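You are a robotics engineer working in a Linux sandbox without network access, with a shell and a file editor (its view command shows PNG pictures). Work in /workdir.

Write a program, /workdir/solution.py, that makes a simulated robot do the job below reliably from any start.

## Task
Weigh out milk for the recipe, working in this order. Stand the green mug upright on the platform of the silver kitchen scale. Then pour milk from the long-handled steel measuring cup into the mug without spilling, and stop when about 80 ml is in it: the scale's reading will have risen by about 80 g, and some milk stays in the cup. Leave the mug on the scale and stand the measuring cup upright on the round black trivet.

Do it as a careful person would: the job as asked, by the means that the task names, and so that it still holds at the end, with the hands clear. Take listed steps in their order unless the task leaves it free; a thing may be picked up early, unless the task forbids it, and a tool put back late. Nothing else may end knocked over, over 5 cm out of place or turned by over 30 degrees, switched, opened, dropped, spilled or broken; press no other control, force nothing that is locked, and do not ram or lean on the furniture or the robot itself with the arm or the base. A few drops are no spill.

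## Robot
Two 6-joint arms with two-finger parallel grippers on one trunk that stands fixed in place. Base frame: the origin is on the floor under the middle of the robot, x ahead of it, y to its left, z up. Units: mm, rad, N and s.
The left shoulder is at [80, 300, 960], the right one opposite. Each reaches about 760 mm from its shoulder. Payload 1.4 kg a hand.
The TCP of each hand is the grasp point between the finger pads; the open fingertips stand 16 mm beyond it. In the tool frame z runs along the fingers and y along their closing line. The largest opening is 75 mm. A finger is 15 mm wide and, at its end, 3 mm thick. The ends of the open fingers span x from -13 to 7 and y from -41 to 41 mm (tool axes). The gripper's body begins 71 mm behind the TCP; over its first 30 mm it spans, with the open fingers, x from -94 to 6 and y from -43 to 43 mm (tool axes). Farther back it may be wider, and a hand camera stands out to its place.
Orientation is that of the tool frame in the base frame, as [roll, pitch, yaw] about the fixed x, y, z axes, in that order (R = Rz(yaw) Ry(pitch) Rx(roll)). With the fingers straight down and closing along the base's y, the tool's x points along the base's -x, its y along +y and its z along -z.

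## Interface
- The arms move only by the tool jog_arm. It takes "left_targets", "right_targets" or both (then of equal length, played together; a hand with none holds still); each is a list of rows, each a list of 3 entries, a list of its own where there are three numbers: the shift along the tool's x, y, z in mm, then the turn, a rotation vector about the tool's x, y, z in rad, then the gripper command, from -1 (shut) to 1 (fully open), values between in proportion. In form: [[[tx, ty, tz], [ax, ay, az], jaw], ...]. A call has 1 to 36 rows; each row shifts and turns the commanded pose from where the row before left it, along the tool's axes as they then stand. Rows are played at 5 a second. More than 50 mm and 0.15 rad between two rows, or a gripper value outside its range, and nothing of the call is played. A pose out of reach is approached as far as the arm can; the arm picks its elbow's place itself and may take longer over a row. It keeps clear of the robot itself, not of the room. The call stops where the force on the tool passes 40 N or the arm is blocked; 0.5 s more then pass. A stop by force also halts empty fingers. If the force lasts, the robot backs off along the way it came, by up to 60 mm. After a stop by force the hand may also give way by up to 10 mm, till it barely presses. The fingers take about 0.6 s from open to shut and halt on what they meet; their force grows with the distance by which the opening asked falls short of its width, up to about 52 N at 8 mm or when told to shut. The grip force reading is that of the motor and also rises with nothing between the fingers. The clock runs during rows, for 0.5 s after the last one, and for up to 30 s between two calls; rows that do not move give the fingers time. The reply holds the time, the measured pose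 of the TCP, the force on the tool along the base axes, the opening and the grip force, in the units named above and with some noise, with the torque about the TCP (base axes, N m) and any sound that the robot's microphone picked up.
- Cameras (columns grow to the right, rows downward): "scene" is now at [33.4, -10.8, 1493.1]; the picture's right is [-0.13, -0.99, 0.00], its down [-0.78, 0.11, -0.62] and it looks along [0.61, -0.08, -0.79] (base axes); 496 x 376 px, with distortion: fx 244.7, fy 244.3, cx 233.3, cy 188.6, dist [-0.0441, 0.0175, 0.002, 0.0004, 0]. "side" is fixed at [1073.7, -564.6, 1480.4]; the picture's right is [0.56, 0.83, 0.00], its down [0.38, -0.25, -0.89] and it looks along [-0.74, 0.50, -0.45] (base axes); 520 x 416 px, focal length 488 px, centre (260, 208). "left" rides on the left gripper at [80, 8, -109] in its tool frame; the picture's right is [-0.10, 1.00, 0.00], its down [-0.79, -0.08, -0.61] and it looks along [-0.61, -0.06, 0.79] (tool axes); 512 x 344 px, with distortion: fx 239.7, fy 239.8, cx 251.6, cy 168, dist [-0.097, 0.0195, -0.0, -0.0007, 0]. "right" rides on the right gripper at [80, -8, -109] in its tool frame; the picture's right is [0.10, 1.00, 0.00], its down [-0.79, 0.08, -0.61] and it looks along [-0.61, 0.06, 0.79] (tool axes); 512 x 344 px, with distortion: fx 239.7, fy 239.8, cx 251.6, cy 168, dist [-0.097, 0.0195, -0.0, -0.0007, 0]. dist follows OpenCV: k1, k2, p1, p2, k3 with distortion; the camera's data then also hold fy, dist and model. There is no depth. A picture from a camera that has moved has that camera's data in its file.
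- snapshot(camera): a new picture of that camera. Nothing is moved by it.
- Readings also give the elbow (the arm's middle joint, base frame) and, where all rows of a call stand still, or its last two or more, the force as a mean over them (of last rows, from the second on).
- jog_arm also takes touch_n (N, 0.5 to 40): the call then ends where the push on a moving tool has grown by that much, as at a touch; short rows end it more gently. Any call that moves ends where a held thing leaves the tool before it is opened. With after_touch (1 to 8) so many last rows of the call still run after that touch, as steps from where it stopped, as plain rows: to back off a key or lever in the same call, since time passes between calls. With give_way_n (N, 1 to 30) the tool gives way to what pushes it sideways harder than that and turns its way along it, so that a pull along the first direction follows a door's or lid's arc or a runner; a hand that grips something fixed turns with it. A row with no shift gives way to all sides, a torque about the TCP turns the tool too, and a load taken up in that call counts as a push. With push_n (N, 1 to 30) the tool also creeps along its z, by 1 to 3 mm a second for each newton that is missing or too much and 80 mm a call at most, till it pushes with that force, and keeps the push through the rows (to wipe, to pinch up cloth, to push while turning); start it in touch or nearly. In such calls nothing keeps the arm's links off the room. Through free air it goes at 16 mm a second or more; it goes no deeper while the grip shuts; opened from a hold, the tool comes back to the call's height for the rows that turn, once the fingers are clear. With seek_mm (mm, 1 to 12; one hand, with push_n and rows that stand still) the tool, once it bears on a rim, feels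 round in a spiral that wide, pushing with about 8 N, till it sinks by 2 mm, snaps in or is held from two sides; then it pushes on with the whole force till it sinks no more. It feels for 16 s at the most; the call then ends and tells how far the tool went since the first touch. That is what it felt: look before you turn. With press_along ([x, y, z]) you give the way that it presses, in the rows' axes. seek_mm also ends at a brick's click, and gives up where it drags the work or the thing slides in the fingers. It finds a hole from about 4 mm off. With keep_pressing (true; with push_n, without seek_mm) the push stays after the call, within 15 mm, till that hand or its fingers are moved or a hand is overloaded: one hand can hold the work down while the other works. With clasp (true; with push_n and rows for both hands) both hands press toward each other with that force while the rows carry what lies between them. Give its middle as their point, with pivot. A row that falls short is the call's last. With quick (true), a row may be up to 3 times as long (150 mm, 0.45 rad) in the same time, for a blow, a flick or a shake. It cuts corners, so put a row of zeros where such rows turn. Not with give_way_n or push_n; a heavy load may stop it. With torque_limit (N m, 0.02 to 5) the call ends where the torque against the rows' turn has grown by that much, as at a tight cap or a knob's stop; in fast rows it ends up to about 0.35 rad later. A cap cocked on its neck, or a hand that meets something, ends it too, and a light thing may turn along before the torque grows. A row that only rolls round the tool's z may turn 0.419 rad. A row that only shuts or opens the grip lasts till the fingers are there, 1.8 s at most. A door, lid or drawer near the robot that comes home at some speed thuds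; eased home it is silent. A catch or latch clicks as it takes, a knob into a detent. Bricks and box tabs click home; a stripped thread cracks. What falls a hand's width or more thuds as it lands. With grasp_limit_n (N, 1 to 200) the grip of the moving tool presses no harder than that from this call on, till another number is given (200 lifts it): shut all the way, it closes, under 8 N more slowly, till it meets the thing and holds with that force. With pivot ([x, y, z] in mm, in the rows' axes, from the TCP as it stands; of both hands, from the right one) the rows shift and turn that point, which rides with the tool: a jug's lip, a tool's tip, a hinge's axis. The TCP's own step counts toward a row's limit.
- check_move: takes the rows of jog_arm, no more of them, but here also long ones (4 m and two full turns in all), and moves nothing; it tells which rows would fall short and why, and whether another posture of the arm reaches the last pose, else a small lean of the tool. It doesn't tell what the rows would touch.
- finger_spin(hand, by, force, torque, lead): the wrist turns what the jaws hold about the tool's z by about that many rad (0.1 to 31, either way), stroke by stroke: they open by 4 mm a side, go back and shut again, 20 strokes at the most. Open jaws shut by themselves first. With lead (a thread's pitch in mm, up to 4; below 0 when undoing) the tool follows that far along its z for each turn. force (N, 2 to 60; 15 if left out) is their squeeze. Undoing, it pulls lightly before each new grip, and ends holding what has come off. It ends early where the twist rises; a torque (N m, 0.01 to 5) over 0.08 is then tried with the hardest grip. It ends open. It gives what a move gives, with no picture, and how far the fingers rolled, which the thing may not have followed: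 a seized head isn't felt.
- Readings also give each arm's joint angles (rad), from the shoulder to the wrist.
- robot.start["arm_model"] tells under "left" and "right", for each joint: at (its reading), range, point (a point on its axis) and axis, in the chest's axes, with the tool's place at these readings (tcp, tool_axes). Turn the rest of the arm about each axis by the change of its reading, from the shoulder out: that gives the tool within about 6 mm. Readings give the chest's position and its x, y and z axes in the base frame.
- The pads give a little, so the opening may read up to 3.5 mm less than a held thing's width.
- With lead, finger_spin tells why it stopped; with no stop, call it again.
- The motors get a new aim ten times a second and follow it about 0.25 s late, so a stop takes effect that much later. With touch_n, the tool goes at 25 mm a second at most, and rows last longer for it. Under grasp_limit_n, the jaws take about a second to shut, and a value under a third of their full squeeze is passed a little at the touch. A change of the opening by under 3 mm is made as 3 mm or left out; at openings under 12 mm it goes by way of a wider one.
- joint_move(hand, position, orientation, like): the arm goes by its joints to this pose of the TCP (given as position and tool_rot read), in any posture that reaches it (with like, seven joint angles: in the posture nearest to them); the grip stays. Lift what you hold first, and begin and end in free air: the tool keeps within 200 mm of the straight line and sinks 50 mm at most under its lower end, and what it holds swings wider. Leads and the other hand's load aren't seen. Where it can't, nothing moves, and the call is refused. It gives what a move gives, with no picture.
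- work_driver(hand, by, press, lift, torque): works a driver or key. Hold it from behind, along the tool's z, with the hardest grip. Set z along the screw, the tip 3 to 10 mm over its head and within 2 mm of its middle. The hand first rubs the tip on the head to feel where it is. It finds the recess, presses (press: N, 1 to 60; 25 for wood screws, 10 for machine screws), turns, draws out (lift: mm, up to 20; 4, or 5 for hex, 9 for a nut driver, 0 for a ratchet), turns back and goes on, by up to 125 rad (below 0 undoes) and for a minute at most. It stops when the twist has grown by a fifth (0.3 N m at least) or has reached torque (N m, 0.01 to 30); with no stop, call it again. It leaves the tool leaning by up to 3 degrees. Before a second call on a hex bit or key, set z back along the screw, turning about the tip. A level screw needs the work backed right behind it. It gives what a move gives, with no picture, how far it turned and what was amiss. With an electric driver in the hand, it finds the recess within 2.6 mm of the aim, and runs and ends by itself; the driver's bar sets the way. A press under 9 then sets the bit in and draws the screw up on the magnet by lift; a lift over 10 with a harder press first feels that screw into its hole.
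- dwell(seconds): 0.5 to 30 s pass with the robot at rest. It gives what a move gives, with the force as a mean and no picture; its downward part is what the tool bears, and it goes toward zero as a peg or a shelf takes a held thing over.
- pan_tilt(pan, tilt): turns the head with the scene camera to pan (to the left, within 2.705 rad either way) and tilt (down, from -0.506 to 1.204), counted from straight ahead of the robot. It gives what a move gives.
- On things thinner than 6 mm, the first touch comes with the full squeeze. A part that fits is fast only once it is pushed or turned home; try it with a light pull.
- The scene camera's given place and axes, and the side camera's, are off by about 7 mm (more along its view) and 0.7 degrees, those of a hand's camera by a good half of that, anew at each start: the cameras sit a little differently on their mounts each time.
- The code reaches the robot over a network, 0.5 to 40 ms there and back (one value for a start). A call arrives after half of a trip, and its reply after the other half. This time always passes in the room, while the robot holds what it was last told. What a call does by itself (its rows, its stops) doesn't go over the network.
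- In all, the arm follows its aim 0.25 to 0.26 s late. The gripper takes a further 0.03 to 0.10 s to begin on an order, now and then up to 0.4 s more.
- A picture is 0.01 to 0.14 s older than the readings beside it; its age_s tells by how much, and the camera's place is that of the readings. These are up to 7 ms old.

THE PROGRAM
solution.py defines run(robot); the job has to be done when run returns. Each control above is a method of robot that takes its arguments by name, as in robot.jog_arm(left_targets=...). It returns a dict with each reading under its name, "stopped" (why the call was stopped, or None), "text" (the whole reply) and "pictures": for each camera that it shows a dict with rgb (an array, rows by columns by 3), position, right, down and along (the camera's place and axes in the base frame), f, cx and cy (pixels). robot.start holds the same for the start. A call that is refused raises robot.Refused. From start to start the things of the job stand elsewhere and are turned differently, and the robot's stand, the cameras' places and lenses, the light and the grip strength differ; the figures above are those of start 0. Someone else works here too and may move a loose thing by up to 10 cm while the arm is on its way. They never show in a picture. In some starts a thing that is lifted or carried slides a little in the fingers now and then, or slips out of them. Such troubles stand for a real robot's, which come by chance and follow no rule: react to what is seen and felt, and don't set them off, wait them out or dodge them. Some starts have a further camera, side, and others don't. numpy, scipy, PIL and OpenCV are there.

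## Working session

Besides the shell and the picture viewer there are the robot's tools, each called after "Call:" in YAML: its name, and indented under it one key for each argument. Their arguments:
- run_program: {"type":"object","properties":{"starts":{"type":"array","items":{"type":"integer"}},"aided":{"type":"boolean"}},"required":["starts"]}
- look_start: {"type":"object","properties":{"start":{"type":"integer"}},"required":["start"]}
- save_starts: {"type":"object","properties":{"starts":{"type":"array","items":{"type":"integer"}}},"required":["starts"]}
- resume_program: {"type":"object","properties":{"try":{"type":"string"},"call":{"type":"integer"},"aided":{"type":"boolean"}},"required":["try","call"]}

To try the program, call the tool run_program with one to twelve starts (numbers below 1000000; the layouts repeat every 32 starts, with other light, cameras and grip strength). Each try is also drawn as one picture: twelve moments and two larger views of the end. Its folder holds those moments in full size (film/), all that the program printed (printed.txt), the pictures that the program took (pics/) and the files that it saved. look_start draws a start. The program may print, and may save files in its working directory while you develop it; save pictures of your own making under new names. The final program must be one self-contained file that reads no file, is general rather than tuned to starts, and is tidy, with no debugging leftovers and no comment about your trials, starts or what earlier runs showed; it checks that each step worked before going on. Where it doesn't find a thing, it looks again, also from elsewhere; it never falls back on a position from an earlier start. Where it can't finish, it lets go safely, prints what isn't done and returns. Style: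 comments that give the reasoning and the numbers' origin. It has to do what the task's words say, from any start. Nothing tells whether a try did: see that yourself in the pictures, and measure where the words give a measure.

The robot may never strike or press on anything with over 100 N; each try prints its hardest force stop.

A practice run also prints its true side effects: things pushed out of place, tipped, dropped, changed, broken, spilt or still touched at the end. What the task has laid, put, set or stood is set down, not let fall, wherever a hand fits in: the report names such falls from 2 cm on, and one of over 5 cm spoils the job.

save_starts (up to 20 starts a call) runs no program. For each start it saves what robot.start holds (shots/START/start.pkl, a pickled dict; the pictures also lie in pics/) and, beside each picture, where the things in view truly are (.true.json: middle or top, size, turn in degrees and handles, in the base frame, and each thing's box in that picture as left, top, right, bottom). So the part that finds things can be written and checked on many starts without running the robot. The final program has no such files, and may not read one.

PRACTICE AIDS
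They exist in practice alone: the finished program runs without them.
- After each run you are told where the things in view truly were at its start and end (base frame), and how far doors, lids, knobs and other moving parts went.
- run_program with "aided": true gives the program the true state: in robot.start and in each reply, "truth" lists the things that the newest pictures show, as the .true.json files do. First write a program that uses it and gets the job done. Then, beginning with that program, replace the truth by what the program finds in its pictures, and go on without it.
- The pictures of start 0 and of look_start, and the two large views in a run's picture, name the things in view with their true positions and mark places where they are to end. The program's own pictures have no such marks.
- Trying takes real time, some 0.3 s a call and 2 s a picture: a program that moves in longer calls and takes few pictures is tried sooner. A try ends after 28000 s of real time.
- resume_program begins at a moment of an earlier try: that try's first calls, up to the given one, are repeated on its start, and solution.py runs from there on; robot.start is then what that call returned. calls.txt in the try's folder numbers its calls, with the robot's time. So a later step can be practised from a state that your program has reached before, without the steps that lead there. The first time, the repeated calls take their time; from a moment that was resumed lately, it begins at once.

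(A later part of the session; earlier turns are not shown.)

```bash
cd /workdir; ls; wc -l src/*.py dev/rec.py; cat build.sh; cat src/p1_geom.py src/p2_arm.py
```

```text
__pycache__
build.sh
dev
pics
runs
shots
solution.py
src
src_bak1
start0
   70 src/exp1.py
  128 src/exp2.py
    9 src/exp3.py
   35 src/expA.py
   38 src/expB.py
   38 src/expC.py
   23 src/expD.py
  252 src/p1_geom.py
  245 src/p2_arm.py
  213 src/p3_find.py
   43 src/p3b_read.py
  538 src/p4_job.py
  277 src/p4_old.py
   52 dev/rec.py
 1961 total
#!/bin/sh
# usage: build.sh main.py [nodev]
cat src/p1_geom.py src/p2_arm.py src/p3_find.py src/p3b_read.py "$1" > solution.py
[ -z "$2" ] && cat dev/rec.py >> solution.py
python3 -m py_compile solution.py
import copy
import itertools

import cv2
import numpy as np
from scipy.optimize import least_squares, minimize
from scipy.spatial.transform import Rotation

UP = np.array([0.0, 0.0, 1.0])


def turn(vector):
    return Rotation.from_rotvec(vector).as_matrix()


def turn_of(matrix):
    return Rotation.from_matrix(matrix).as_rotvec()


def unit(vectors):
    return vectors / (np.linalg.norm(vectors, axis=-1, keepdims=True) + 1e-12)


def heading(degrees):
    a = np.radians(degrees)
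    return np.stack([np.cos(a), np.sin(a), np.zeros_like(a)], -1)


def bearing(vector):
    return float(np.degrees(np.arctan2(vector[1], vector[0])))


def wrap(degrees):
    return (degrees + 180.0) % 360.0 - 180.0


def at_height(point, z):
    return np.array([point[0], point[1], z], float)


def apart(a, b):
    return float(np.hypot(a[0] - b[0], a[1] - b[1]))


def tool(yaw, tilt, roll):
    """Tool axes: the fingers lean by `tilt` from straight down toward the bearing `yaw`, then roll."""
    yaw, tilt, roll = np.radians([yaw, tilt, roll])
    return turn(UP * yaw) @ turn([0, -tilt, 0]) @ np.diag([-1.0, 1.0, -1.0]) @ turn(UP * roll)


def grid(*axes):
    return np.stack(np.meshgrid(*axes, indexing="ij"), -1).reshape(-1, len(axes))


def span(half, step):
    n = int(round(half / step))
    return np.arange(-n, n + 1) * float(step)


class View:
    """One picture with its camera."""

    def __init__(self, picture):
        self.rgb = np.asarray(picture["rgb"])
        self.grey = cv2.cvtColor(self.rgb, cv2.COLOR_RGB2GRAY).astype(np.float32)
        self.free = np.ones(self.grey.shape, np.float32)
        self.place = np.array(picture["position"], float)
        axes = np.array([picture["right"], picture["down"], picture["along"]], float).T
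        self.axes = Rotation.from_matrix(axes).as_matrix()
        self.focal = np.array([picture["f"], picture.get("fy", picture["f"])], float)
        self.middle = np.array([picture["cx"], picture["cy"]], float)
        self.dist = np.array(picture.get("dist", np.zeros(5)), float)

    def project(self, points):
        local = (points - self.place) @ self.axes
        depth = np.maximum(local[..., 2], 1e-3)
        x, y = local[..., 0] / depth, local[..., 1] / depth
        k1, k2, p1, p2, k3 = self.dist
        r2 = np.minimum(x * x + y * y, 3.0)
        gain = 1 + r2 * (k1 + r2 * (k2 + r2 * k3))
        x, y = np.clip(x, -9, 9), np.clip(y, -9, 9)
        u = x * gain + 2 * p1 * x * y + p2 * (r2 + 2 * x * x)
        v = y * gain + 2 * p2 * x * y + p1 * (r2 + 2 * y * y)
        return np.stack([u, v], -1) * self.focal + self.middle

    def rays(self, pixels):
        (fx, fy), (cx, cy) = self.focal, self.middle
        matrix = np.array([[fx, 0, cx], [0, fy, cy], [0, 0, 1]])
        flat = cv2.undistortPoints(np.array(pixels, float).reshape(-1, 1, 2), matrix, self.dist)[:, 0]
        rays = np.c_[flat, np.ones(len(flat))] @ self.axes.T
        return rays / np.linalg.norm(rays, axis=1, keepdims=True)

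    def on_level(self, pixels, z):
        rays = self.rays(pixels)
        return self.place + rays * ((z - self.place[2]) / rays[:, 2:])

    def swing(self, rotation, about):
        self.place = about + rotation @ (self.place - about)
        self.axes = rotation @ self.axes

    def hide(self, points, margin):
        points = points[(points - self.place) @ self.axes[:, 2] > 5]
        if len(points):
            hull = cv2.convexHull(np.int32(self.project(points)))
            cv2.fillConvexPoly(self.free, hull, 0.0)
            cv2.polylines(self.free, [hull], True, 0.0, 2 * margin)


def sample(image, pixels):
    """The image's values at these pixels, of any array shape; zero outside it."""
    flat = np.float32(pixels).reshape(-1, 2)
    count = len(flat)
    flat = np.pad(flat, ((0, -count % 1024), (0, 0))).reshape(-1, 1024, 2)
    values = cv2.remap(image, flat, None, cv2.INTER_LINEAR)
    return values.reshape(-1, *image.shape[2:])[:count].reshape(pixels.shape[:-1] + image.shape[2:])


FIN = np.array([[5, 16, 3], [-7, 16, 3], [-23, -9, 8], [-43, -28, 15], [-94, -47, 23], [-94, -62, 23],
                [10, -62, 23], [10, -47, 23]], float)
RAIL = grid([-94.0, 6.0], [-44.0, 44.0], [-83.0, -62.0])
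WRIST = grid([-45.0, 45.0], [-45.0, 45.0], [-300.0, -62.0])
CAMERA = grid([0.0, 100.0], [-25.0, 25.0], [-135.0, -85.0])


def gripper_parts(gap):
    parts = [RAIL]
    for side in (-1, 1):
        inner = np.c_[FIN[:, 0], np.full(len(FIN), side * gap / 2), FIN[:, 1]]
        parts.append(np.vstack([inner, inner + np.outer(FIN[:, 2], [0, side, 0])]))
    return parts


def line_segments(view):
    """Straight edges in the picture: the normal of each one's plane of sight, its middle ray and its length."""
    big = cv2.resize(np.uint8(view.grey), None, fx=2, fy=2, interpolation=cv2.INTER_CUBIC)
    found = cv2.createLineSegmentDetector(cv2.LSD_REFINE_STD, 0.6).detect(big)[0]
    ends = np.zeros((0, 2, 2)) if found is None else found.reshape(-1, 2, 2) / 2 - 0.25
    length = np.linalg.norm(ends[:, 0] - ends[:, 1], axis=1)
    keep = length > 9
    if keep.sum() < 20:
        return None
    ends, length = ends[keep], length[keep]
    keep = sample(view.free, ends.mean(1)) > 0.5
    a, b = view.rays(ends[keep, 0]), view.rays(ends[keep, 1])
    normal, middle = np.cross(a, b), a + b
    return (normal / np.linalg.norm(normal, axis=1, keepdims=True),
            middle / np.linalg.norm(middle, axis=1, keepdims=True), length[keep])


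def square_up(view):
    """The small turn of the camera that makes the room's edges run along its three axes."""
    segments = line_segments(view)
    if segments is None:
        return None
    normal, middle, length = segments

    def skew(turns):
        axes = np.swapaxes(turn(turns), -1, -2)
        return (normal @ axes) / np.sqrt(np.maximum(1 - (middle @ axes) ** 2, 0.02))

    turns = np.radians(grid(*[span(8, 1)] * 3))
    votes = np.exp(-0.5 * (np.abs(skew(turns)).min(-1) / 0.02) ** 2) @ np.minimum(length, 40)
    best = turns[votes.argmax()]
    sigma = np.hypot(0.25 / length, 0.002)
    rows = np.arange(len(length))
    for gate in (6, 4, 3):
        error = np.abs(skew(best))
        axis = error.argmin(1)
        used = (error[rows, axis] < gate * sigma + 0.005) & (np.sort(error, 1)[:, 1] > 0.05)
        fit = least_squares(lambda w: np.r_[(skew(w)[rows, axis] / sigma)[used], w / 0.05], best,
                            loss="cauchy")
        best = fit.x
    spread = np.sqrt(np.linalg.eigvalsh(np.linalg.inv(fit.jac.T @ fit.jac)).max())
    return best, spread, int(used.sum())


def ring(radius, count=72):
    return radius * heading(np.arange(count) * 360.0 / count)


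def slopes(image, blur):
    smooth = cv2.GaussianBlur(image, (0, 0), blur)
    return np.dstack([cv2.Sobel(smooth, cv2.CV_32F, 1, 0), cv2.Sobel(smooth, cv2.CV_32F, 0, 1)]) / 8


def climb(score, start, step):
    start = np.array(start, float)
    simplex = np.vstack([start, start + np.diag(np.broadcast_to(step, start.shape))])
    best = minimize(lambda x: -score(x), start, method="Nelder-Mead",
                    options=dict(initial_simplex=simplex, xatol=0.1, fatol=1e-3))
    return best.x, -best.fun


class Outline:
    """Edges of a thing, as points about its reference point with the edge's direction and its outward side."""

    def __init__(self, image, points, outward, along=None, either=False):
        self.image, self.points, self.either = np.float32(image), points, either
        self.outward = np.broadcast_to(outward, points.shape)
        self.along = np.cross(UP, self.outward) if along is None else np.broadcast_to(along, points.shape)

    def scorer(self, view, near, blur):
        """A function that counts, for each place of the thing, the points with an edge and the points in sight."""
        gradient = slopes(self.image, blur) * blur
        pixels = view.project(near + self.points)
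        normal = (view.project(near + self.points + unit(self.along)) - pixels)[:, ::-1] * [1, -1]
        side = np.sum(normal * (view.project(near + self.points + unit(self.outward)) - pixels), 1, keepdims=True)
        normal = unit(normal) * np.sign(side)

        def count(points):
            at = view.project(points)
            slope, seen = sample(gradient, at), sample(view.free, at)
            fall = -np.sum(slope * normal, -1)
            if self.either:
                square = np.sum(slope * slope, -1) + 1e-6
                found = np.tanh(np.sqrt(square)) * (2 * fall * fall / square - 1)
            else:
                found = np.tanh(fall)
            return np.sum(found * seen, -1), seen.sum(-1)
        return count


def fit_outlines(view, outlines, guess, reach, rise, step=3.0, blurs=(3.0, 2.0, 1.0), hinges=()):
    """Slide the outlines by up to `reach` sideways and `rise` in height, and turn them a little about the base
    axes listed in `hinges`, to where the picture has these edges. Gives the place, the turn and the share found."""
    every = np.vstack([outline.points for outline in outlines])
    centre = every.mean(0)

    def scorer(near, blur):
        counts = [outline.scorer(view, near, blur) for outline in outlines]

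        def score(places, rotation=np.eye(3)):
            found, seen = np.sum([count(places[..., None, :] + centre + (outline.points - centre) @ rotation.T)
                                  for count, outline in zip(counts, outlines)], 0)
            return found / np.maximum(seen, 0.6 * len(every))
        return score

    places = guess + grid(span(reach, step), span(reach, step), span(rise, step))
    coarse = scorer(guess, blurs[0])
    scores = np.concatenate([coarse(part) for part in np.array_split(places, len(places) // 2000 + 1)])
    # Turns are counted in hundredths of a radian, which move an outline about as much as a millimetre does.
    state = np.r_[places[scores.argmax()], np.zeros(3)]
    free = np.r_[True, True, rise > 0, np.isin(range(3), hinges)]
    for blur in blurs[1:]:
        score = scorer(state[:3], blur)

        def trial(values):
            state[free] = values
            return score(state[:3], turn(state[3:] / 100)) - 1e-4 * state[3:] @ state[3:]
        state[free], quality = climb(trial, state[free], 2.0)
    rotation = turn(state[3:] / 100)
    return state[:3] + centre - rotation @ centre, rotation, quality


class Trouble(Exception):
    """A step that could not be done."""


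NO_LOAD = 0.0, np.zeros(3)


class Arm:
    """One arm, steered in its true pose: its readings plus the errors that its camera has shown."""

    REAL = [0, 1, 3, 4, 5, 6]
    FRICTION = np.radians([0.15, 0.45, 0.45, 0.4, 0.2, 0.3])
    SAG = np.radians([0.0, 0.1, 0.0, -0.1, 0.0, 0.0])
    STIFFNESS = 1000 * np.array([80.0, 70.0, 60.0, 12.0, 10.0, 10.0])
    DOUBT = np.r_[np.radians([1.0, 1.0, 1.5, 2.0, 2.0, 2.0]), 6.0, 6.0, 6.0] ** 2
    LEVER = 200.0

    def __init__(self, robot, name):
        self.robot, self.name = robot, name
        model, chest = robot.start["arm_model"][name], np.array(robot.start["chest position"], float)
        self.at, self.limits, axes, points = (np.array(model[key], float)[self.REAL]
                                              for key in ("at", "range", "axis", "point"))
        self.axes, self.points = axes / np.linalg.norm(axes, axis=1, keepdims=True), points + chest
        self.cross = np.cross(np.eye(3), self.axes[:, None])
        self.tip = chest + model["tcp"], Rotation.from_matrix(np.transpose(model["tool_axes"])).as_matrix()
        self.error = np.zeros(9)
        self.jaw = 1.0
        self.load, self.held, self.source, self.engaged = NO_LOAD, None, None, False
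        self.read(robot.start)
        self.give_in()

    def read(self, reply):
        self.joints = np.array(reply[self.name + "_joint angles"], float)[self.REAL]
        self.gap = reply[self.name + "_finger_gap"]

    def give_in(self):
        self.goal, self.lead = self.joints.copy(), -self.bend(self.joints)
        self.told = self.joints.copy()

    def chain(self, joints):
        """Place, axes and Jacobian of the tool for these joint angles."""
        rotation, shift, axes, points = np.eye(3), np.zeros(3), [], []
        for angle, axis, point, cross in zip(joints - self.at, self.axes, self.points, self.cross):
            axes.append(rotation @ axis)
            points.append(rotation @ point + shift)
            rotation = rotation @ (np.eye(3) + np.sin(angle) * cross + (1 - np.cos(angle)) * cross @ cross)
            shift = points[-1] - rotation @ point
        place = rotation @ self.tip[0] + shift
        return place, rotation @ self.tip[1], np.c_[np.cross(axes, place - points), self.LEVER * np.array(axes)].T

    def bend(self, joints):
        """How far beyond these joint angles the springy joints have to be told to go, to bear the load."""
        weight, centre = self.load
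        _, axes, jacobian = self.chain(joints)
        wrench = np.r_[weight * UP, np.cross(axes @ centre, weight * UP) / self.LEVER]
        return self.SAG + wrench @ jacobian / self.STIFFNESS

    def pose(self, joints=None):
        place, axes, _ = self.chain((self.joints if joints is None else joints) + self.error[:6])
        return place + self.error[6:], axes

    def natural(self, point):
        """The bearing of a point from the shoulder."""
        return bearing(point - self.points[0])

    def miss(self, joints, place, axes):
        now, now_axes, jacobian = self.chain(joints + self.error[:6])
        return np.r_[place - now - self.error[6:], self.LEVER * turn_of(axes @ now_axes.T)], jacobian

    def bounds(self, margin):
        low, high = self.limits[:, 0] + margin, self.limits[:, 1] - margin
        # Short of a straight elbow the arm keeps its stiffness along its length.
        low[2] = 0.4
        return low, high

    def seed(self, place):
        return np.array([np.radians(self.natural(place)) * self.axes[0, 2], 0.3, 1.6, 0.3, 1.57, 0.0])

    def solve(self, place, axes, seed=None, margin=0.03):
        """Joint readings that bring the tool to this true pose, or None."""
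        joints = self.seed(place) if seed is None else seed
        for _ in range(40):
            miss, jacobian = self.miss(joints, place, axes)
            if np.linalg.norm(miss) < 0.1:
                return joints
            step = np.linalg.solve(jacobian.T @ jacobian + 25 * np.eye(6), jacobian.T @ miss)
            joints = np.clip(joints + step * min(1.0, 0.5 / np.abs(step).max()), *self.bounds(margin))
        return None

    def reach(self, place, axes, seed):
        """Like solve, but at a joint's limit the tool may be turned by up to 7 degrees from what was asked."""
        joints = self.solve(place, axes, seed, margin=0.015)
        if joints is None:
            weights = np.repeat([1.0, 0.05], 3)
            fit = least_squares(lambda q: weights * self.miss(q, place, axes)[0], np.clip(seed, *self.bounds(0.02)),
                                bounds=self.bounds(0.015))
            dbg("slack", self.name, fit.fun)
            if np.linalg.norm(fit.fun) > 0.05 * self.LEVER * np.radians(7):
                raise Trouble("the %s arm cannot reach %s" % (self.name, np.round(place)))
            joints = fit.x
        return joints

    def send(self, commands, gap=None, **options):
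        if np.linalg.norm(self.chain(self.goal)[2][:3] @ (commands[-1] + self.bend(self.goal) - self.goal)) > 32:
            commands = commands + [commands[-1], self.goal]
        jaws = np.linspace(self.jaw, self.jaw if gap is None else gap / 37.5 - 1, len(commands) + 1)[1:]
        rows, (place, axes, _) = [], self.chain(self.told)
        for joints, jaw in zip(commands, jaws):
            joints = np.clip(joints + self.bend(joints), *(self.limits + [0.005, -0.005]).T)
            step = self.chain(joints)[2] @ (joints - self.told)
            parts = 1 + int(max(np.linalg.norm(step[:3]) / 44, np.linalg.norm(step[3:]) / self.LEVER / 0.135))
            for between in np.linspace(self.told, joints, parts + 1)[1:]:
                ahead, ahead_axes, _ = self.chain(between)
                rows.append([(axes.T @ (ahead - place)).tolist(), turn_of(axes.T @ ahead_axes).tolist(), float(jaw)])
                place, axes = ahead, ahead_axes
            self.told, self.jaw = joints, jaw
        for first in range(0, len(rows), 36):
            try:
                reply = self.robot.jog_arm(**{self.name + "_targets": rows[first:first + 36]}, **options)
                self.read(reply)
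                stop = reply["stopped"] or ("out of reach" in reply["text"] and "out of reach")
            except self.robot.Refused as refusal:
                stop = str(refusal)
            if stop:
                goal = self.goal
                self.give_in()
                if "blocked" not in stop or np.linalg.norm(self.pose()[0] - self.pose(goal)[0]) > 25:
                    raise Trouble("the %s arm was stopped: %s" % (self.name, stop))
                self.goal = goal
                self.told[3:] += 0.85 * self.bend(goal)[3:]
                return

    def follow(self, path, **options):
        commands, mark = [], self.joints.copy()
        for joints in path:
            moving = np.abs(joints - mark) > 0.004
            self.lead = np.where(moving, self.FRICTION * np.sign(joints - mark), self.lead)
            mark = np.where(moving, joints, mark)
            commands.append(joints + self.lead)
        for first in range(0, len(path), 33):
            self.goal = path[first:first + 33][-1]
            self.send(commands[first:first + 33], **options)

    def line(self, place, axes=None, pace=20.0, pivot=np.zeros(3), least=1, **options):
        """Straight to a pose, easing in and out; `pace` is the longest step in mm a row."""
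        start, start_axes = self.pose(self.goal)
        axes = start_axes if axes is None else axes
        twist = turn_of(axes @ start_axes.T)
        a, b = start + start_axes @ pivot, place + axes @ pivot
        path = [self.goal]
        for part in eased(max(np.linalg.norm(place - start), 300 * np.linalg.norm(twist)) / pace, least):
            now = turn(twist * part) @ start_axes
            path.append(self.reach(a + (b - a) * part - now @ pivot, now, path[-1]))
        self.follow(path[1:], **options)

    def shift(self, vector, **options):
        self.line(self.pose(self.goal)[0] + vector, **options)

    def swing(self, place, axes, **options):
        """To a pose through free air, each joint at an even pace."""
        change = self.reach(place, axes, self.seed(place)) - self.goal
        speeds = [self.chain(self.goal + change * part)[2] @ change for part in np.linspace(0, 1, 7)]
        rows = max(max(np.linalg.norm(v[:3]) / 32, np.linalg.norm(v[3:]) / self.LEVER / 0.11) for v in speeds)
        self.follow([self.goal + change * part for part in eased(rows)], **options)

    def settle(self, within=2.0, tries=5):
        for _ in range(tries):
            miss = self.goal - self.joints
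            off = self.chain(self.joints)[2] @ miss
            if np.linalg.norm(off[:3]) < within and np.linalg.norm(off[3:]) < 1.5 * within:
                break
            way = np.where(np.abs(miss) > 0.0015, np.sign(miss), 0.0)
            further = way * np.maximum(way * self.lead + 0.6 * np.abs(miss), 0.5 * self.FRICTION)
            self.lead = np.clip(np.where(way == 0, self.lead, further), -0.03, 0.03)
            self.send([self.goal + self.lead])

    def rise(self, height):
        """Up by the shoulder joint alone, which works also at the edge of the reach."""
        if height > 0:
            change = np.eye(6)[1] * height / self.chain(self.goal)[2][2, 1]
            self.follow([self.goal + change * part for part in eased(height / 12)])

    def lag(self):
        """How far the tool is above its goal."""
        return self.pose()[0][2] - self.pose(self.goal)[0][2]

    def set_down(self, place, axes):
        self.line(place + 2 * UP, axes, pace=5)
        dbg("low", self.pose()[0] - place)
        self.load = NO_LOAD
        for depth in range(5, 45, 6):
            self.line(place - depth * UP, axes, pace=4)
            dbg("down", depth, self.pose()[0] - place)
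            if self.lag() > 3:
                return self.line(self.pose()[0])
        raise Trouble("nothing bears what the %s hand sets down" % self.name)

    def grip(self, gap, rows=1, **options):
        self.send([self.goal + self.lead] * rows, gap, **options)

    def learn(self, twist=np.zeros(3), shift=None):
        """Take in that the tool truly lies turned and shifted by so much from where it was thought to be."""
        jacobian = np.c_[self.chain(self.joints + self.error[:6])[2], np.eye(6, 3)]
        miss = np.r_[np.zeros(3) if shift is None else shift, self.LEVER * twist]
        if shift is None:
            jacobian, miss = jacobian[3:], miss[3:]
        gain = self.DOUBT[:, None] * jacobian.T
        self.error += gain @ np.linalg.solve(jacobian @ gain + 0.05 * np.eye(len(miss)), miss)

    def bulk(self):
        """The hand and what it holds, as corners of convex pieces."""
        place, axes = self.pose()
        parts = [place + part @ axes.T for part in gripper_parts(self.gap) + [WRIST, CAMERA]]
        if self.held is not None:
            parts.append(place + axes @ self.held + np.vstack([ring(42, 12), ring(42, 12) + 55 * UP]))
        return parts

    def mount(self, picture):
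        view = View(picture)
        (read, read_axes, _), (place, axes) = self.chain(self.joints), self.pose()
        view.swing(axes @ read_axes.T, read)
        view.place += place - read
        for part in gripper_parts(self.gap):
            view.hide(place + part @ axes.T, 8)
        return view

    def look(self, square=True, avoid=()):
        picture = self.picture = self.robot.snapshot(camera=self.name)["pictures"][self.name]
        if square:
            view = self.mount(picture)
            for points in avoid:
                view.hide(points, 10)
            fit = square_up(view)
            dbg(" sq", self.name[0], None if fit is None else "%s %.2f %d" % (np.degrees(fit[0]), np.degrees(fit[1]), fit[2]))
            if fit is not None and fit[1] < 0.01:
                self.learn(twist=fit[0])
        return self.mount(picture)


def eased(steps, least=1):
    """Fractions of a move along a half cosine, whose fastest step is 1/steps of the way."""
    count = max(least, int(np.ceil(np.pi / 2 * steps)))
    return (1 - np.cos(np.pi * np.arange(1, count + 1) / count)) / 2
```

```bash
cd /workdir; cat src/p4_job.py
```

```text
DOSE = 80
STEPS = ("stand the mug on the scale", "pour the milk", "stand the measuring cup on the trivet")
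ROUNDS = 8
GRIP_REACH, GRIP_SKEW = 74.0, 55.0
PLATFORM, PLATFORM_HALF = np.array([18.0, 0.0, 0.0]), np.array([70.0, 73.0])
MUG_SPOT = PLATFORM + [-8, -10, 0]
MUG_WEIGHT, CUP_WEIGHT = 3.0, 2.5
AIM_TILT, MOST_TILT = 10.0, 75.0
SHUT = 0.8


def wall_grip(base, lean, yaw, tilt, side):
    slope = np.radians(tilt)
    depth = np.interp(tilt, [30, 70], [16, 7])
    half = ((depth + 7 * np.sin(slope)) * np.tan(slope) + 7 * np.cos(slope) + 17) / 2
    out = (np.sqrt(35 ** 2 - half ** 2) + MUG_RADIUS) / 2
    offset = (MUG_HEIGHT - depth) * UP + (half - 17) * heading(yaw) + side * out * heading(yaw + 90)
    return base + lean @ offset, lean @ tool(yaw, tilt, 0)


def handle_grip(base, handle):
    return base + (CUP_HEIGHT - 1) * UP + GRIP_REACH * heading(handle), tool(handle + GRIP_SKEW, 90, 90)


class Job:
    def __init__(self, robot):
        self.robot = robot
        self.left, self.right = Arm(robot, "left"), Arm(robot, "right")
        self.scale, self.scale_yaw, self.cup = None, 0.0, None
        self.empty, self.poured, self.weighed = None, 0, False

    # Finding things

    def overview(self):
        view = View(self.robot.snapshot(camera="scene")["pictures"]["scene"])
        fit = square_up(view)
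        if fit is not None and np.linalg.norm(fit[0]) < 0.04:
            view.swing(turn(fit[0]), view.place)
        keep("scene", view)
        return view

    def overviews(self):
        for pan, tilt in ((0.0, 0.8), (0.3, 0.7), (-0.3, 0.7)):
            self.robot.pan_tilt(pan=pan, tilt=tilt)
            yield self.overview()
        for arm in (self.right, self.left):
            yield arm.look()

    def on_scale(self, offset):
        return self.scale + turn(UP * np.radians(self.scale_yaw)) @ offset

    def over_scale(self, point, middle, half):
        offset = (point - self.on_scale(middle)) @ turn(UP * np.radians(self.scale_yaw))
        return bool(np.all(np.abs(offset[:2]) <= half))

    def support(self, point):
        if self.over_scale(point, np.zeros(3), SCALE_HALF):
            return SCALE_TOP
        return TRIVET_TOP if apart(point, self.trivet) < TRIVET_RADIUS else COUNTER

    def stood(self, view, base, fit):
        """A thing was sought as if on the counter; if that line of sight meets the scale or the trivet, it is there."""
        higher = view.on_level(view.project(base + 40 * UP), SCALE_TOP + 40)[0] - 40 * UP
        return fit(view, higher, 9, 0)[0] if self.support(higher) > COUNTER else base

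    def seek_scale(self, view):
        fits = [find_scale(view)]
        if self.scale is not None:
            fits.append(fit_scale(view, self.scale, self.scale_yaw, 12, 0))
        middle, yaw, quality = max(fits, key=quality_of)
        dbg("  scale", middle, "%.1f" % yaw, ["%.2f" % f[2] for f in fits])
        if quality > 0.48:
            self.scale, self.scale_yaw = middle, yaw
        return quality > 0.48

    def seek_trivet(self, view):
        middle, quality = find_trivet(view)
        dbg("  trivet", middle, "%.2f" % quality)
        if quality > 0.55:
            self.trivet = middle
        return quality > 0.55

    def seek_cup(self, view):
        searches = [] if self.cup is None else [(near(self.cup, 36), 0.3), (near(self.cup, 130), 0.45)]
        for places, least in searches + [(WORKTOP, 0.65)]:
            base, _, quality = find_cup(view, places)
            dbg("  cup", base, _, "%.2f" % quality)
            if quality > least:
                self.cup = self.stood(view, base, fit_cup)
                self.cup_handle = cup_handle(view, self.cup)[0]
                return True
        return False

    def survey(self):
        missing = {"scale": self.seek_scale, "trivet": self.seek_trivet, "measuring cup": self.seek_cup, "mug": None}
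        for view in self.overviews():
            mug, _, quality = find_mug(view)
            rest = copy.deepcopy(view)
            if quality > 0.45:
                rest.hide(mug_points(mug), 2)
            for name, seek in list(missing.items()):
                if name in ("measuring cup", "mug") and missing.keys() & {"scale", "trivet"}:
                    continue
                if name == "mug" and quality > 0.45:
                    self.mug, self.mug_lean = self.stood(view, mug, fit_mug), np.eye(3)
                    self.mug_handle = mug_handle(view, self.mug)
                    dbg("  mug", self.mug, "%.2f" % quality)
                    del missing[name]
                elif seek and seek(rest):
                    del missing[name]
            if not missing:
                return
        raise Trouble("cannot see the " + ", the ".join(missing))

    def look(self, arm):
        other = self.left if arm is self.right else self.right
        return arm.look(avoid=other.bulk() + [self.trivet + ring(TRIVET_RADIUS + 10)])

    def sight_scale(self, arm, reach):
        for reach in (reach, 36):
            view = self.look(arm)
            view.hide(mug_points(self.mug, 12), 2)
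            found, _, quality = fit_scale(view, self.scale, self.scale_yaw, reach, min(reach, 24))
            keep("scale", view, found=found)
            dbg("scale", arm.name[0], found - self.scale, "%.2f" % quality)
            if quality > 0.55:
                return arm.learn(shift=self.scale - found)
        raise Trouble("the %s hand does not see the scale" % arm.name)

    def sight_mug(self, arm, reach):
        view = self.look(arm)
        base, lean, quality = fit_standing_mug(view, self.mug, self.mug_lean, reach)
        keep("mug", view, found=base, lean=lean)
        dbg("mug", arm.name[0], base - self.mug, "lean %.0f %.2f" % (np.degrees(np.arccos(min(1, lean[2, 2]))), quality))
        if quality < 0.55:
            raise Trouble("the mug is not where it was")
        handle = mug_handle(view, base)
        if lean[2, 2] > 0.99:
            arm.learn(shift=(self.support(base) - base[2]) * UP)
            base = at_height(base, self.support(base))
        self.mug, self.mug_lean = base, lean
        return handle

    def sight_cup(self, reach):
        view = self.look(self.left)
        base, _, quality = fit_cup(view, self.cup, reach, min(reach, 21))
        keep("cup", view, found=base)
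        dbg("cup", base - self.cup, "%.2f" % quality)
        if quality < 0.55:
            raise Trouble("the measuring cup is not where it was")
        self.left.learn(shift=(self.cup[2] - base[2]) * UP)
        self.cup = at_height(base, self.cup[2])

    def watch_mug(self, arm, reach, square=True):
        """A picture from this hand, with the camera's place set right by the mug that it shows."""
        view = self.look(arm) if square else arm.look(False)
        base, _, quality = fit_mug(view, self.mug, reach, reach)
        dbg("watch", arm.name[0], base - self.mug, "%.2f" % quality) if square or quality < 0.6 else None
        keep("watch", view, found=base) if square or quality < 0.6 else None
        if quality < 0.5:
            raise Trouble("the mug is not where it was")
        view.place += self.mug - base
        return view, self.mug - base

    # Getting in and out

    def park(self, arm):
        side = 1 if arm is self.left else -1
        arm.swing(np.array([280, 420 * side, 1150.0]), tool(15 * side, 40, 0))

    def withdraw(self, arm):
        place = arm.pose()[0]
        if place[2] < COUNTER:
            arm.shift([-25, 0, 45])
            arm.line(at_height(place, 1040) - [30, 0, 0], tool(0, 25, 0))
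        else:
            arm.rise(1090 - place[2])
        self.park(arm)

    def grasp(self, arm, base, weight, widths, source=None):
        """Note what the shut fingers hold: where its base lies in the hand, and where it came from."""
        place, axes = arm.pose(arm.goal)
        arm.held, arm.source = axes.T @ (base - place), arm.goal if source is None else source
        arm.load = weight, arm.held
        if not widths[0] < arm.gap < widths[1]:
            raise Trouble("the %s hand has no proper hold" % arm.name)

    def release(self, arm):
        place, axes = arm.pose()
        held, arm.held, arm.load, arm.engaged = arm.held, None, NO_LOAD, False
        if axes[2, 1] > 0.7:
            if held is not None and arm.gap > SHUT:
                self.cup = place + axes @ held
            arm.grip(26, rows=5)
            arm.shift(-45 * heading(bearing(axes[:, 2]) + 90 - GRIP_SKEW), pace=8)
        else:
            arm.grip(42, rows=4)
            arm.shift(40 * UP - 8 * unit(axes[:, 2] * [1, 1, 0]), pace=8)

    def clear_hands(self):
        for arm in (self.left, self.right):
            if arm.held is not None and arm.gap > SHUT:
                place, axes = arm.pose(arm.source)
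                height = max(arm.pose()[0][2], place[2] + 35)
                arm.shift(15 * UP, pace=8)
                arm.line(at_height(place, height), axes, pace=10)
                arm.set_down(place, axes)
            if arm.engaged:
                self.release(arm)
            self.withdraw(arm)
            arm.error = np.zeros(9)

    # The mug

    def plan_mug(self, arm, handle, spot):
        def least_tilt(base, lean, yaw):
            above = base + 45 * UP + 8 * heading(yaw)
            return next((tilt for tilt in range(34, 72, 3) if all(
                arm.solve(*wall_grip(above, lean, yaw, tilt, side)) is not None for side in (-1, 1))), 99)

        place, axes = handle_grip(self.cup, self.cup_handle)
        fin = np.array([[-7, 0, 16], [-23, 0, -9], [-43, 0, -28], [-68, 0, -40], [-94, 0, -47], [-94, 0, -75]])
        busy = np.vstack([place + fin @ axes.T, self.cup + np.outer([105, 126], heading(self.cup_handle))])
        takes = {yaw: least_tilt(self.mug, self.mug_lean, yaw) for yaw in arm.natural(self.mug) + span(45, 15)}
        puts = {yaw: least_tilt(spot, np.eye(3), yaw) for yaw in arm.natural(spot) + span(30, 15)}

        def cost(pair):
            take, put = pair
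            room = min(apart(spot + 77 * heading(handle + put - take), point) for point in busy)
            swerve = abs(take - arm.natural(self.mug)) + abs(put - arm.natural(spot))
            return max(takes[take], puts[put], 40) + 0.1 * swerve + max(0, 40 - room)

        take, put = min(itertools.product(takes, puts), key=cost)
        dbg("plan", arm.name, "handle %.0f take %.0f put %.0f final %.0f" % (handle, take, put, wrap(handle + put - take)), takes[take], puts[put], "%.0f" % cost((take, put)))
        if max(takes[take], puts[put]) == 99:
            raise Trouble("the mug is out of reach")
        return take, put, max(takes[take], puts[put], 40), -1 if wrap(handle - take) > 0 else 1

    def peer(self, arm, point, back, up, swerve=0.0, least=25, **options):
        yaw = arm.natural(point) + swerve
        place = point - back * heading(yaw) + up * UP
        tilt = next((tilt for tilt in range(least, 70, 5) if arm.solve(place, tool(yaw, tilt, 0)) is not None), 70)
        arm.swing(place, tool(yaw, tilt, 0), **options)

    def mug_in_hand(self, arm, lean):
        view, (place, axes) = arm.look(False), arm.pose()
        base, _, quality = fit_mug(view, place + axes @ arm.held, 24, 24, axes @ lean, loose=True)
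        keep("held", view, found=base, lean=_)
        dbg("held", arm.gap, base - place - axes @ arm.held, "%.0f %.2f" % (np.degrees(np.arccos(_[2, 2])), quality))
        if arm.gap < 2 * SHUT:
            raise Trouble("the mug has slipped out")
        if quality > 0.55:
            arm.held = axes.T @ (base - place)

    def route_mug(self):
        beside = at_height(self.on_scale([-40, np.copysign(165, self.mug[1] - self.scale[1]), 0]), COUNTER)
        for spot in (self.on_scale(MUG_SPOT), beside):
            stretch = {arm: max(apart(arm.points[0], point) for point in (self.mug, spot))
                       for arm in (self.left, self.right)}
            arm = min(stretch, key=stretch.get)
            if stretch[arm] < 630:
                break
        return arm, spot

    def move_mug(self):
        arm, spot = self.route_mug()
        self.peer(arm, self.scale, 175, 170, gap=48)
        self.sight_scale(arm, 30)
        at_scale = arm.error.copy()
        self.peer(arm, self.mug, 110, 170)
        handle = BEARINGS[np.argmax(self.mug_handle + self.sight_mug(arm, 35))]
        take, put, tilt, side = self.plan_mug(arm, handle, spot)
        for back, up in ((65, 14), (8, 34)):
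            place, axes = wall_grip(self.mug, self.mug_lean, take, tilt, side)
            arm.line(place - back * axes[:, 2] + up * self.mug_lean[:, 2], axes, pace=15)
            self.sight_mug(arm, 12)
        place, axes = wall_grip(self.mug, self.mug_lean, take, tilt, side)
        arm.line(place + 30 * self.mug_lean[:, 2] - 5 * heading(take), axes, pace=6)
        arm.settle()
        arm.engaged = True
        arm.line(place, axes, pace=6)
        arm.settle()
        dbg("at mug", arm.pose()[0] - place)
        if arm.lag() > 8:
            raise Trouble("the fingers have met the mug's rim")
        arm.grip(0, rows=5)
        dbg("gap", arm.gap)
        self.grasp(arm, self.mug, MUG_WEIGHT, (2.5, 18))
        lean = axes.T @ self.mug_lean
        axes = tool(take, tilt, 0)
        arm.line(at_height(self.mug, SCALE_TOP + 24) - axes @ arm.held, axes, pace=10, pivot=arm.held)
        self.mug_in_hand(arm, lean)
        low = SCALE_TOP + 12 - (arm.pose()[0] + axes @ arm.held)[2]
        if low > 0:
            arm.rise(low + 6)
        arm.error = at_scale
        axes = tool(put, tilt, 0)
        arm.line(at_height(spot, SCALE_TOP + 22) - axes @ arm.held, axes, pace=15)
        self.mug_in_hand(arm, lean)
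        arm.line(spot + 18 * UP - axes @ arm.held, pace=8)
        arm.set_down(spot - axes @ arm.held, axes)
        self.release(arm)

    # The measuring cup

    def take_cup(self):
        arm = self.left
        yaw = arm.natural(self.mug) - 25
        axes = tool(yaw, 70, 90)
        arm.swing(self.mug + 175 * UP - 75 * heading(yaw) - 10 * axes[:, 0], axes, gap=36)
        arm.learn(shift=self.watch_mug(arm, 35)[1])
        at_mug = arm.error.copy()
        yaw = self.cup_handle + GRIP_SKEW
        for back, up, pitch, aside, reach in ((70, 85, 30, 25, 33), (60, 45, 20, 15, 12), (55, 30, 15, 10, 9)):
            place, axes = handle_grip(self.cup, self.cup_handle)
            arm.line(place - back * axes[:, 2] + up * UP + aside * axes[:, 0], tool(yaw, 90 - pitch, 90))
            self.sight_cup(reach)
        place, axes = handle_grip(self.cup, self.cup_handle)
        nosed = turn(np.radians(3) * axes[:, 2]) @ tool(yaw, 82, 90)
        arm.engaged = True
        for back in (48, 0):
            arm.line(place - back * axes[:, 2] + 3 * UP, nosed, pace=6)
            arm.settle(1.5)
            dbg("at cup", arm.pose()[0] - place + back * axes[:, 2])
        keep("at", arm.look(False))
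        arm.grip(14, rows=4)
        held = axes.T @ (self.cup - place)
        arm.load = 0.4 * CUP_WEIGHT, held
        arm.line(place + 12 * UP, axes, least=8, pace=6, gap=0)
        dbg("shut", arm.gap, arm.pose()[0] - place)
        self.grasp(arm, self.cup + 12 * UP, CUP_WEIGHT, (SHUT, 6), arm.reach(place, axes, arm.goal))
        arm.line(at_height(place, SCALE_TOP + MUG_HEIGHT + CUP_HEIGHT + 50) - 60 * heading(arm.natural(place)), pace=10)
        dbg("lift", arm.gap, arm.pose()[0] - arm.pose(arm.goal)[0])
        self.at_cup, arm.error = arm.error, at_mug

    def tip(self, angle, high, pace=6.0):
        arm = self.left
        yaw = arm.natural(self.mug) - 35
        level, way = tool(yaw, 90, 90), heading(yaw + 110)
        heel = arm.held + CUP_FOOT * level.T @ way
        axes = turn(np.cross(UP, way) * np.radians(angle)) @ level
        width = CUP_HEIGHT * np.sin(np.radians(max(angle, 25)))
        arm.load = CUP_WEIGHT - self.poured / 100, arm.held
        arm.line(self.mug + (3 - width / 2) * way + (MUG_HEIGHT + high) * UP - axes @ heel, axes, pace=pace, pivot=heel,
                 least=3)
        self.way = yaw + 110

    def to_display(self, known=False):
        place, axes = self.on_scale(np.array([-162.0, -79, 48])), tool(self.scale_yaw + 40, 50, 105)
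        self.right.swing(place + [-40, -50, 40], axes, gap=0)
        if not known:
            self.sight_scale(self.right, 30)
        self.right.line(place, axes)
        self.sight_scale(self.right, 9)

    def from_display(self):
        self.right.shift([-40, -50, 30])
        self.park(self.right)

    def weigh(self, view=None):
        for _ in range(3):
            scores = read_display(view or self.right.look(False), self.scale, self.scale_yaw)
            if self.empty is not None:
                expected = self.empty + self.poured
                scores[max(0, expected - 20):expected + 80] += 0.02
            keep("lcd", self.right.mount(self.right.picture), scale=self.scale, yaw=self.scale_yaw, angle=scores.argmax())
            dbg("read", scores.argmax(), "%.3f %.3f" % (scores.max(), scores.max() - np.sort(scores)[-2]))
            if scores.max() > 0.8:
                return int(scores.argmax())
            view = None
            self.robot.dwell(seconds=0.5)
        raise Trouble("the scale's display cannot be read")

    def spot_cup(self, view, reach):
        """How far the held cup lies from where the left arm's readings put it, and the line of sight to it."""
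        place, axes = self.left.pose()
        for part in gripper_parts(self.left.gap):
            view.hide(place + part @ axes.T, 2)
        view.hide(mug_points(self.mug), 1)
        expected = place + axes @ self.left.held
        base, _, quality = fit_held_cup(view, expected, axes[:, [2, 0, 1]], reach)
        keep("spot", view, found=base, lean=axes[:, [2, 0, 1]], reach=reach, expected=expected, mug=self.mug, truth=truth(self.robot), way=self.way)
        dbg("spot", base - expected, "%.2f" % quality, true_heel(self))
        return (base - expected if quality > 0.4 else None), unit(base - view.place)

    def aim(self):
        arm = self.right
        sights, at_display = [], arm.error.copy()
        self.from_display()
        axes = tool(60, 90, -90)
        arm.swing(self.mug + [-45, -190, 130], axes)
        self.watch_mug(arm, 30)
        arm.line(self.mug + [-40, -140, 85], axes)
        sights.append(self.spot_cup(self.watch_mug(arm, 30)[0], 18))
        arm.line(self.mug + [-45, -190, 130], axes)
        self.park(arm)
        arm.error = at_display
        self.to_display(known=True)
        sights.append(self.spot_cup(self.watch_mug(arm, 15)[0], 18))
        if any(miss is None for miss, _ in sights):
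            raise Trouble("the measuring cup cannot be seen over the mug")
        weights = [np.eye(3) - 0.96 * np.outer(ray, ray) for _, ray in sights]
        self.left.error[6:] += np.linalg.solve(sum(weights), sum(w @ miss for w, (miss, _) in zip(weights, sights)))

    def pour(self):
        arm = self.left
        self.tip(0, 50, pace=12)
        self.look(arm)
        self.tip(AIM_TILT, 42)
        miss, _ = self.spot_cup(self.watch_mug(self.right, 15)[0], 33)
        if miss is None:
            raise Trouble("the measuring cup cannot be seen over the mug")
        arm.error[6:] += miss
        angle = AIM_TILT
        for _ in range(4):
            self.tip(angle, 26)
            arm.settle()
            self.aim()
            steepest = self.trickle(angle)
            angle = max(AIM_TILT, steepest - 10)
            self.robot.dwell(seconds=2.0)
            self.poured = self.weigh() - self.empty
            dbg("poured", self.poured)
            self.weighed = self.poured >= DOSE - 4 or steepest >= MOST_TILT
            if self.weighed:
                break
        self.tip(AIM_TILT, 26, pace=8)
        self.tip(0, 50, pace=8)

    def trickle(self, angle):
        arm, strayed, trailing = self.left, np.zeros(3), 0.0
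        try:
            self.tip(angle, 21)
            while angle < MOST_TILT:
                view = self.watch_mug(self.right, 9, square=False)[0]
                self.poured = self.weigh(self.right.mount(self.right.picture)) - self.empty
                miss, ray = self.spot_cup(view, 12)
                if self.poured >= DOSE or miss is None:
                    break
                trailing = np.clip(0.6 * trailing + 0.4 * arm.lag(), -10, 10)
                across = miss - (miss @ ray) * ray
                strayed += 0.7 * across
                arm.error[6:] += 0.7 * across
                if np.linalg.norm(across) > 7 or np.linalg.norm(strayed) > 14:
                    break
                angle += np.clip((DOSE - self.poured) / 4.0, 0.7, 3.0)
                dbg("tip %.1f" % angle)
                self.tip(angle, np.interp(angle, [AIM_TILT, 25], [21, 16]) - trailing)
        finally:
            self.tip(angle - 10, 24)
        return angle

    def over_trivet(self, yaw, up):
        axes = tool(yaw, 90, 90)
        return self.trivet + up * UP - 15 * heading(yaw - GRIP_SKEW) - axes @ self.left.held, axes

    def plan_cup(self):
        arm = self.left
        for yaw in arm.natural(self.trivet) + np.arange(-10, 90, 5):
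            place, axes = self.over_trivet(yaw, -15)
            away = place - 50 * heading(yaw + 90 - GRIP_SKEW)
            if all(arm.solve(point, axes, margin=0.06) is not None for point in (place, away, place + 160 * UP)):
                return yaw
        raise Trouble("the trivet is out of reach")

    def trivet_stays(self):
        view = self.look(self.right)
        for part in self.left.bulk():
            view.hide(part, 2)
        middle, quality = find_trivet(view, near(self.trivet, 130), rise=15)
        keep("trivet", view, found=middle, trivet=self.trivet)
        dbg("trivet", middle - self.trivet, "%.2f" % quality)
        if quality < 0.45:
            raise Trouble("the trivet is not where it was")
        if apart(middle, self.trivet) < 35:
            return True
        self.trivet = middle
        return False

    def put_cup(self):
        arm = self.left
        arm.rise(10)
        arm.error = self.at_cup
        self.from_display()
        for _ in range(4):
            yaw = self.plan_cup()
            arm.line(*self.over_trivet(yaw, MUG_HEIGHT + 45), pace=15, pivot=arm.held)
            arm.line(*self.over_trivet(yaw, 80), pace=12)
            self.peer(self.right, self.trivet, 250, 150, swerve=25, least=50)
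            stays = self.trivet_stays()
            self.park(self.right)
            if stays:
                break
        else:
            raise Trouble("the trivet does not stay in place")
        arm.line(*self.over_trivet(yaw, 15), pace=10)
        arm.set_down(*self.over_trivet(yaw, 0))
        self.release(arm)

    # The order of work

    def left_to_do(self):
        on_platform = self.mug[2] > COUNTER and self.over_scale(self.mug, PLATFORM, PLATFORM_HALF - MUG_RADIUS)
        on_trivet = self.cup[2] > COUNTER and apart(self.cup, self.trivet) < TRIVET_RADIUS - CUP_RADIUS - 10
        return [step for step, done in zip(STEPS, (on_platform, self.weighed, on_trivet)) if not done]

    def do(self, step):
        if step == STEPS[0]:
            return self.move_mug()
        self.to_display()
        if self.empty is None:
            self.empty = self.weigh()
        self.take_cup()
        if step == STEPS[1]:
            self.pour()
        self.put_cup()


def run(robot):
    job, steps = Job(robot), STEPS
    for rounds_left in range(ROUNDS, -1, -1):
        try:
            job.clear_hands()
            job.survey()
            steps = job.left_to_do()
            dbg("TODO", [s[:14] for s in steps], robot.n)
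            if not steps or not rounds_left:
                break
            job.do(steps[0])
        except Trouble as trouble:
            print("Starting over: %s." % trouble)
            dbg("TROUBLE", trouble, robot.n)
    for step in steps:
        print("Not done: %s." % step)
    if job.weighed:
        print("The scale's reading rose by %d g; %d g were asked." % (job.poured, DOSE))
```

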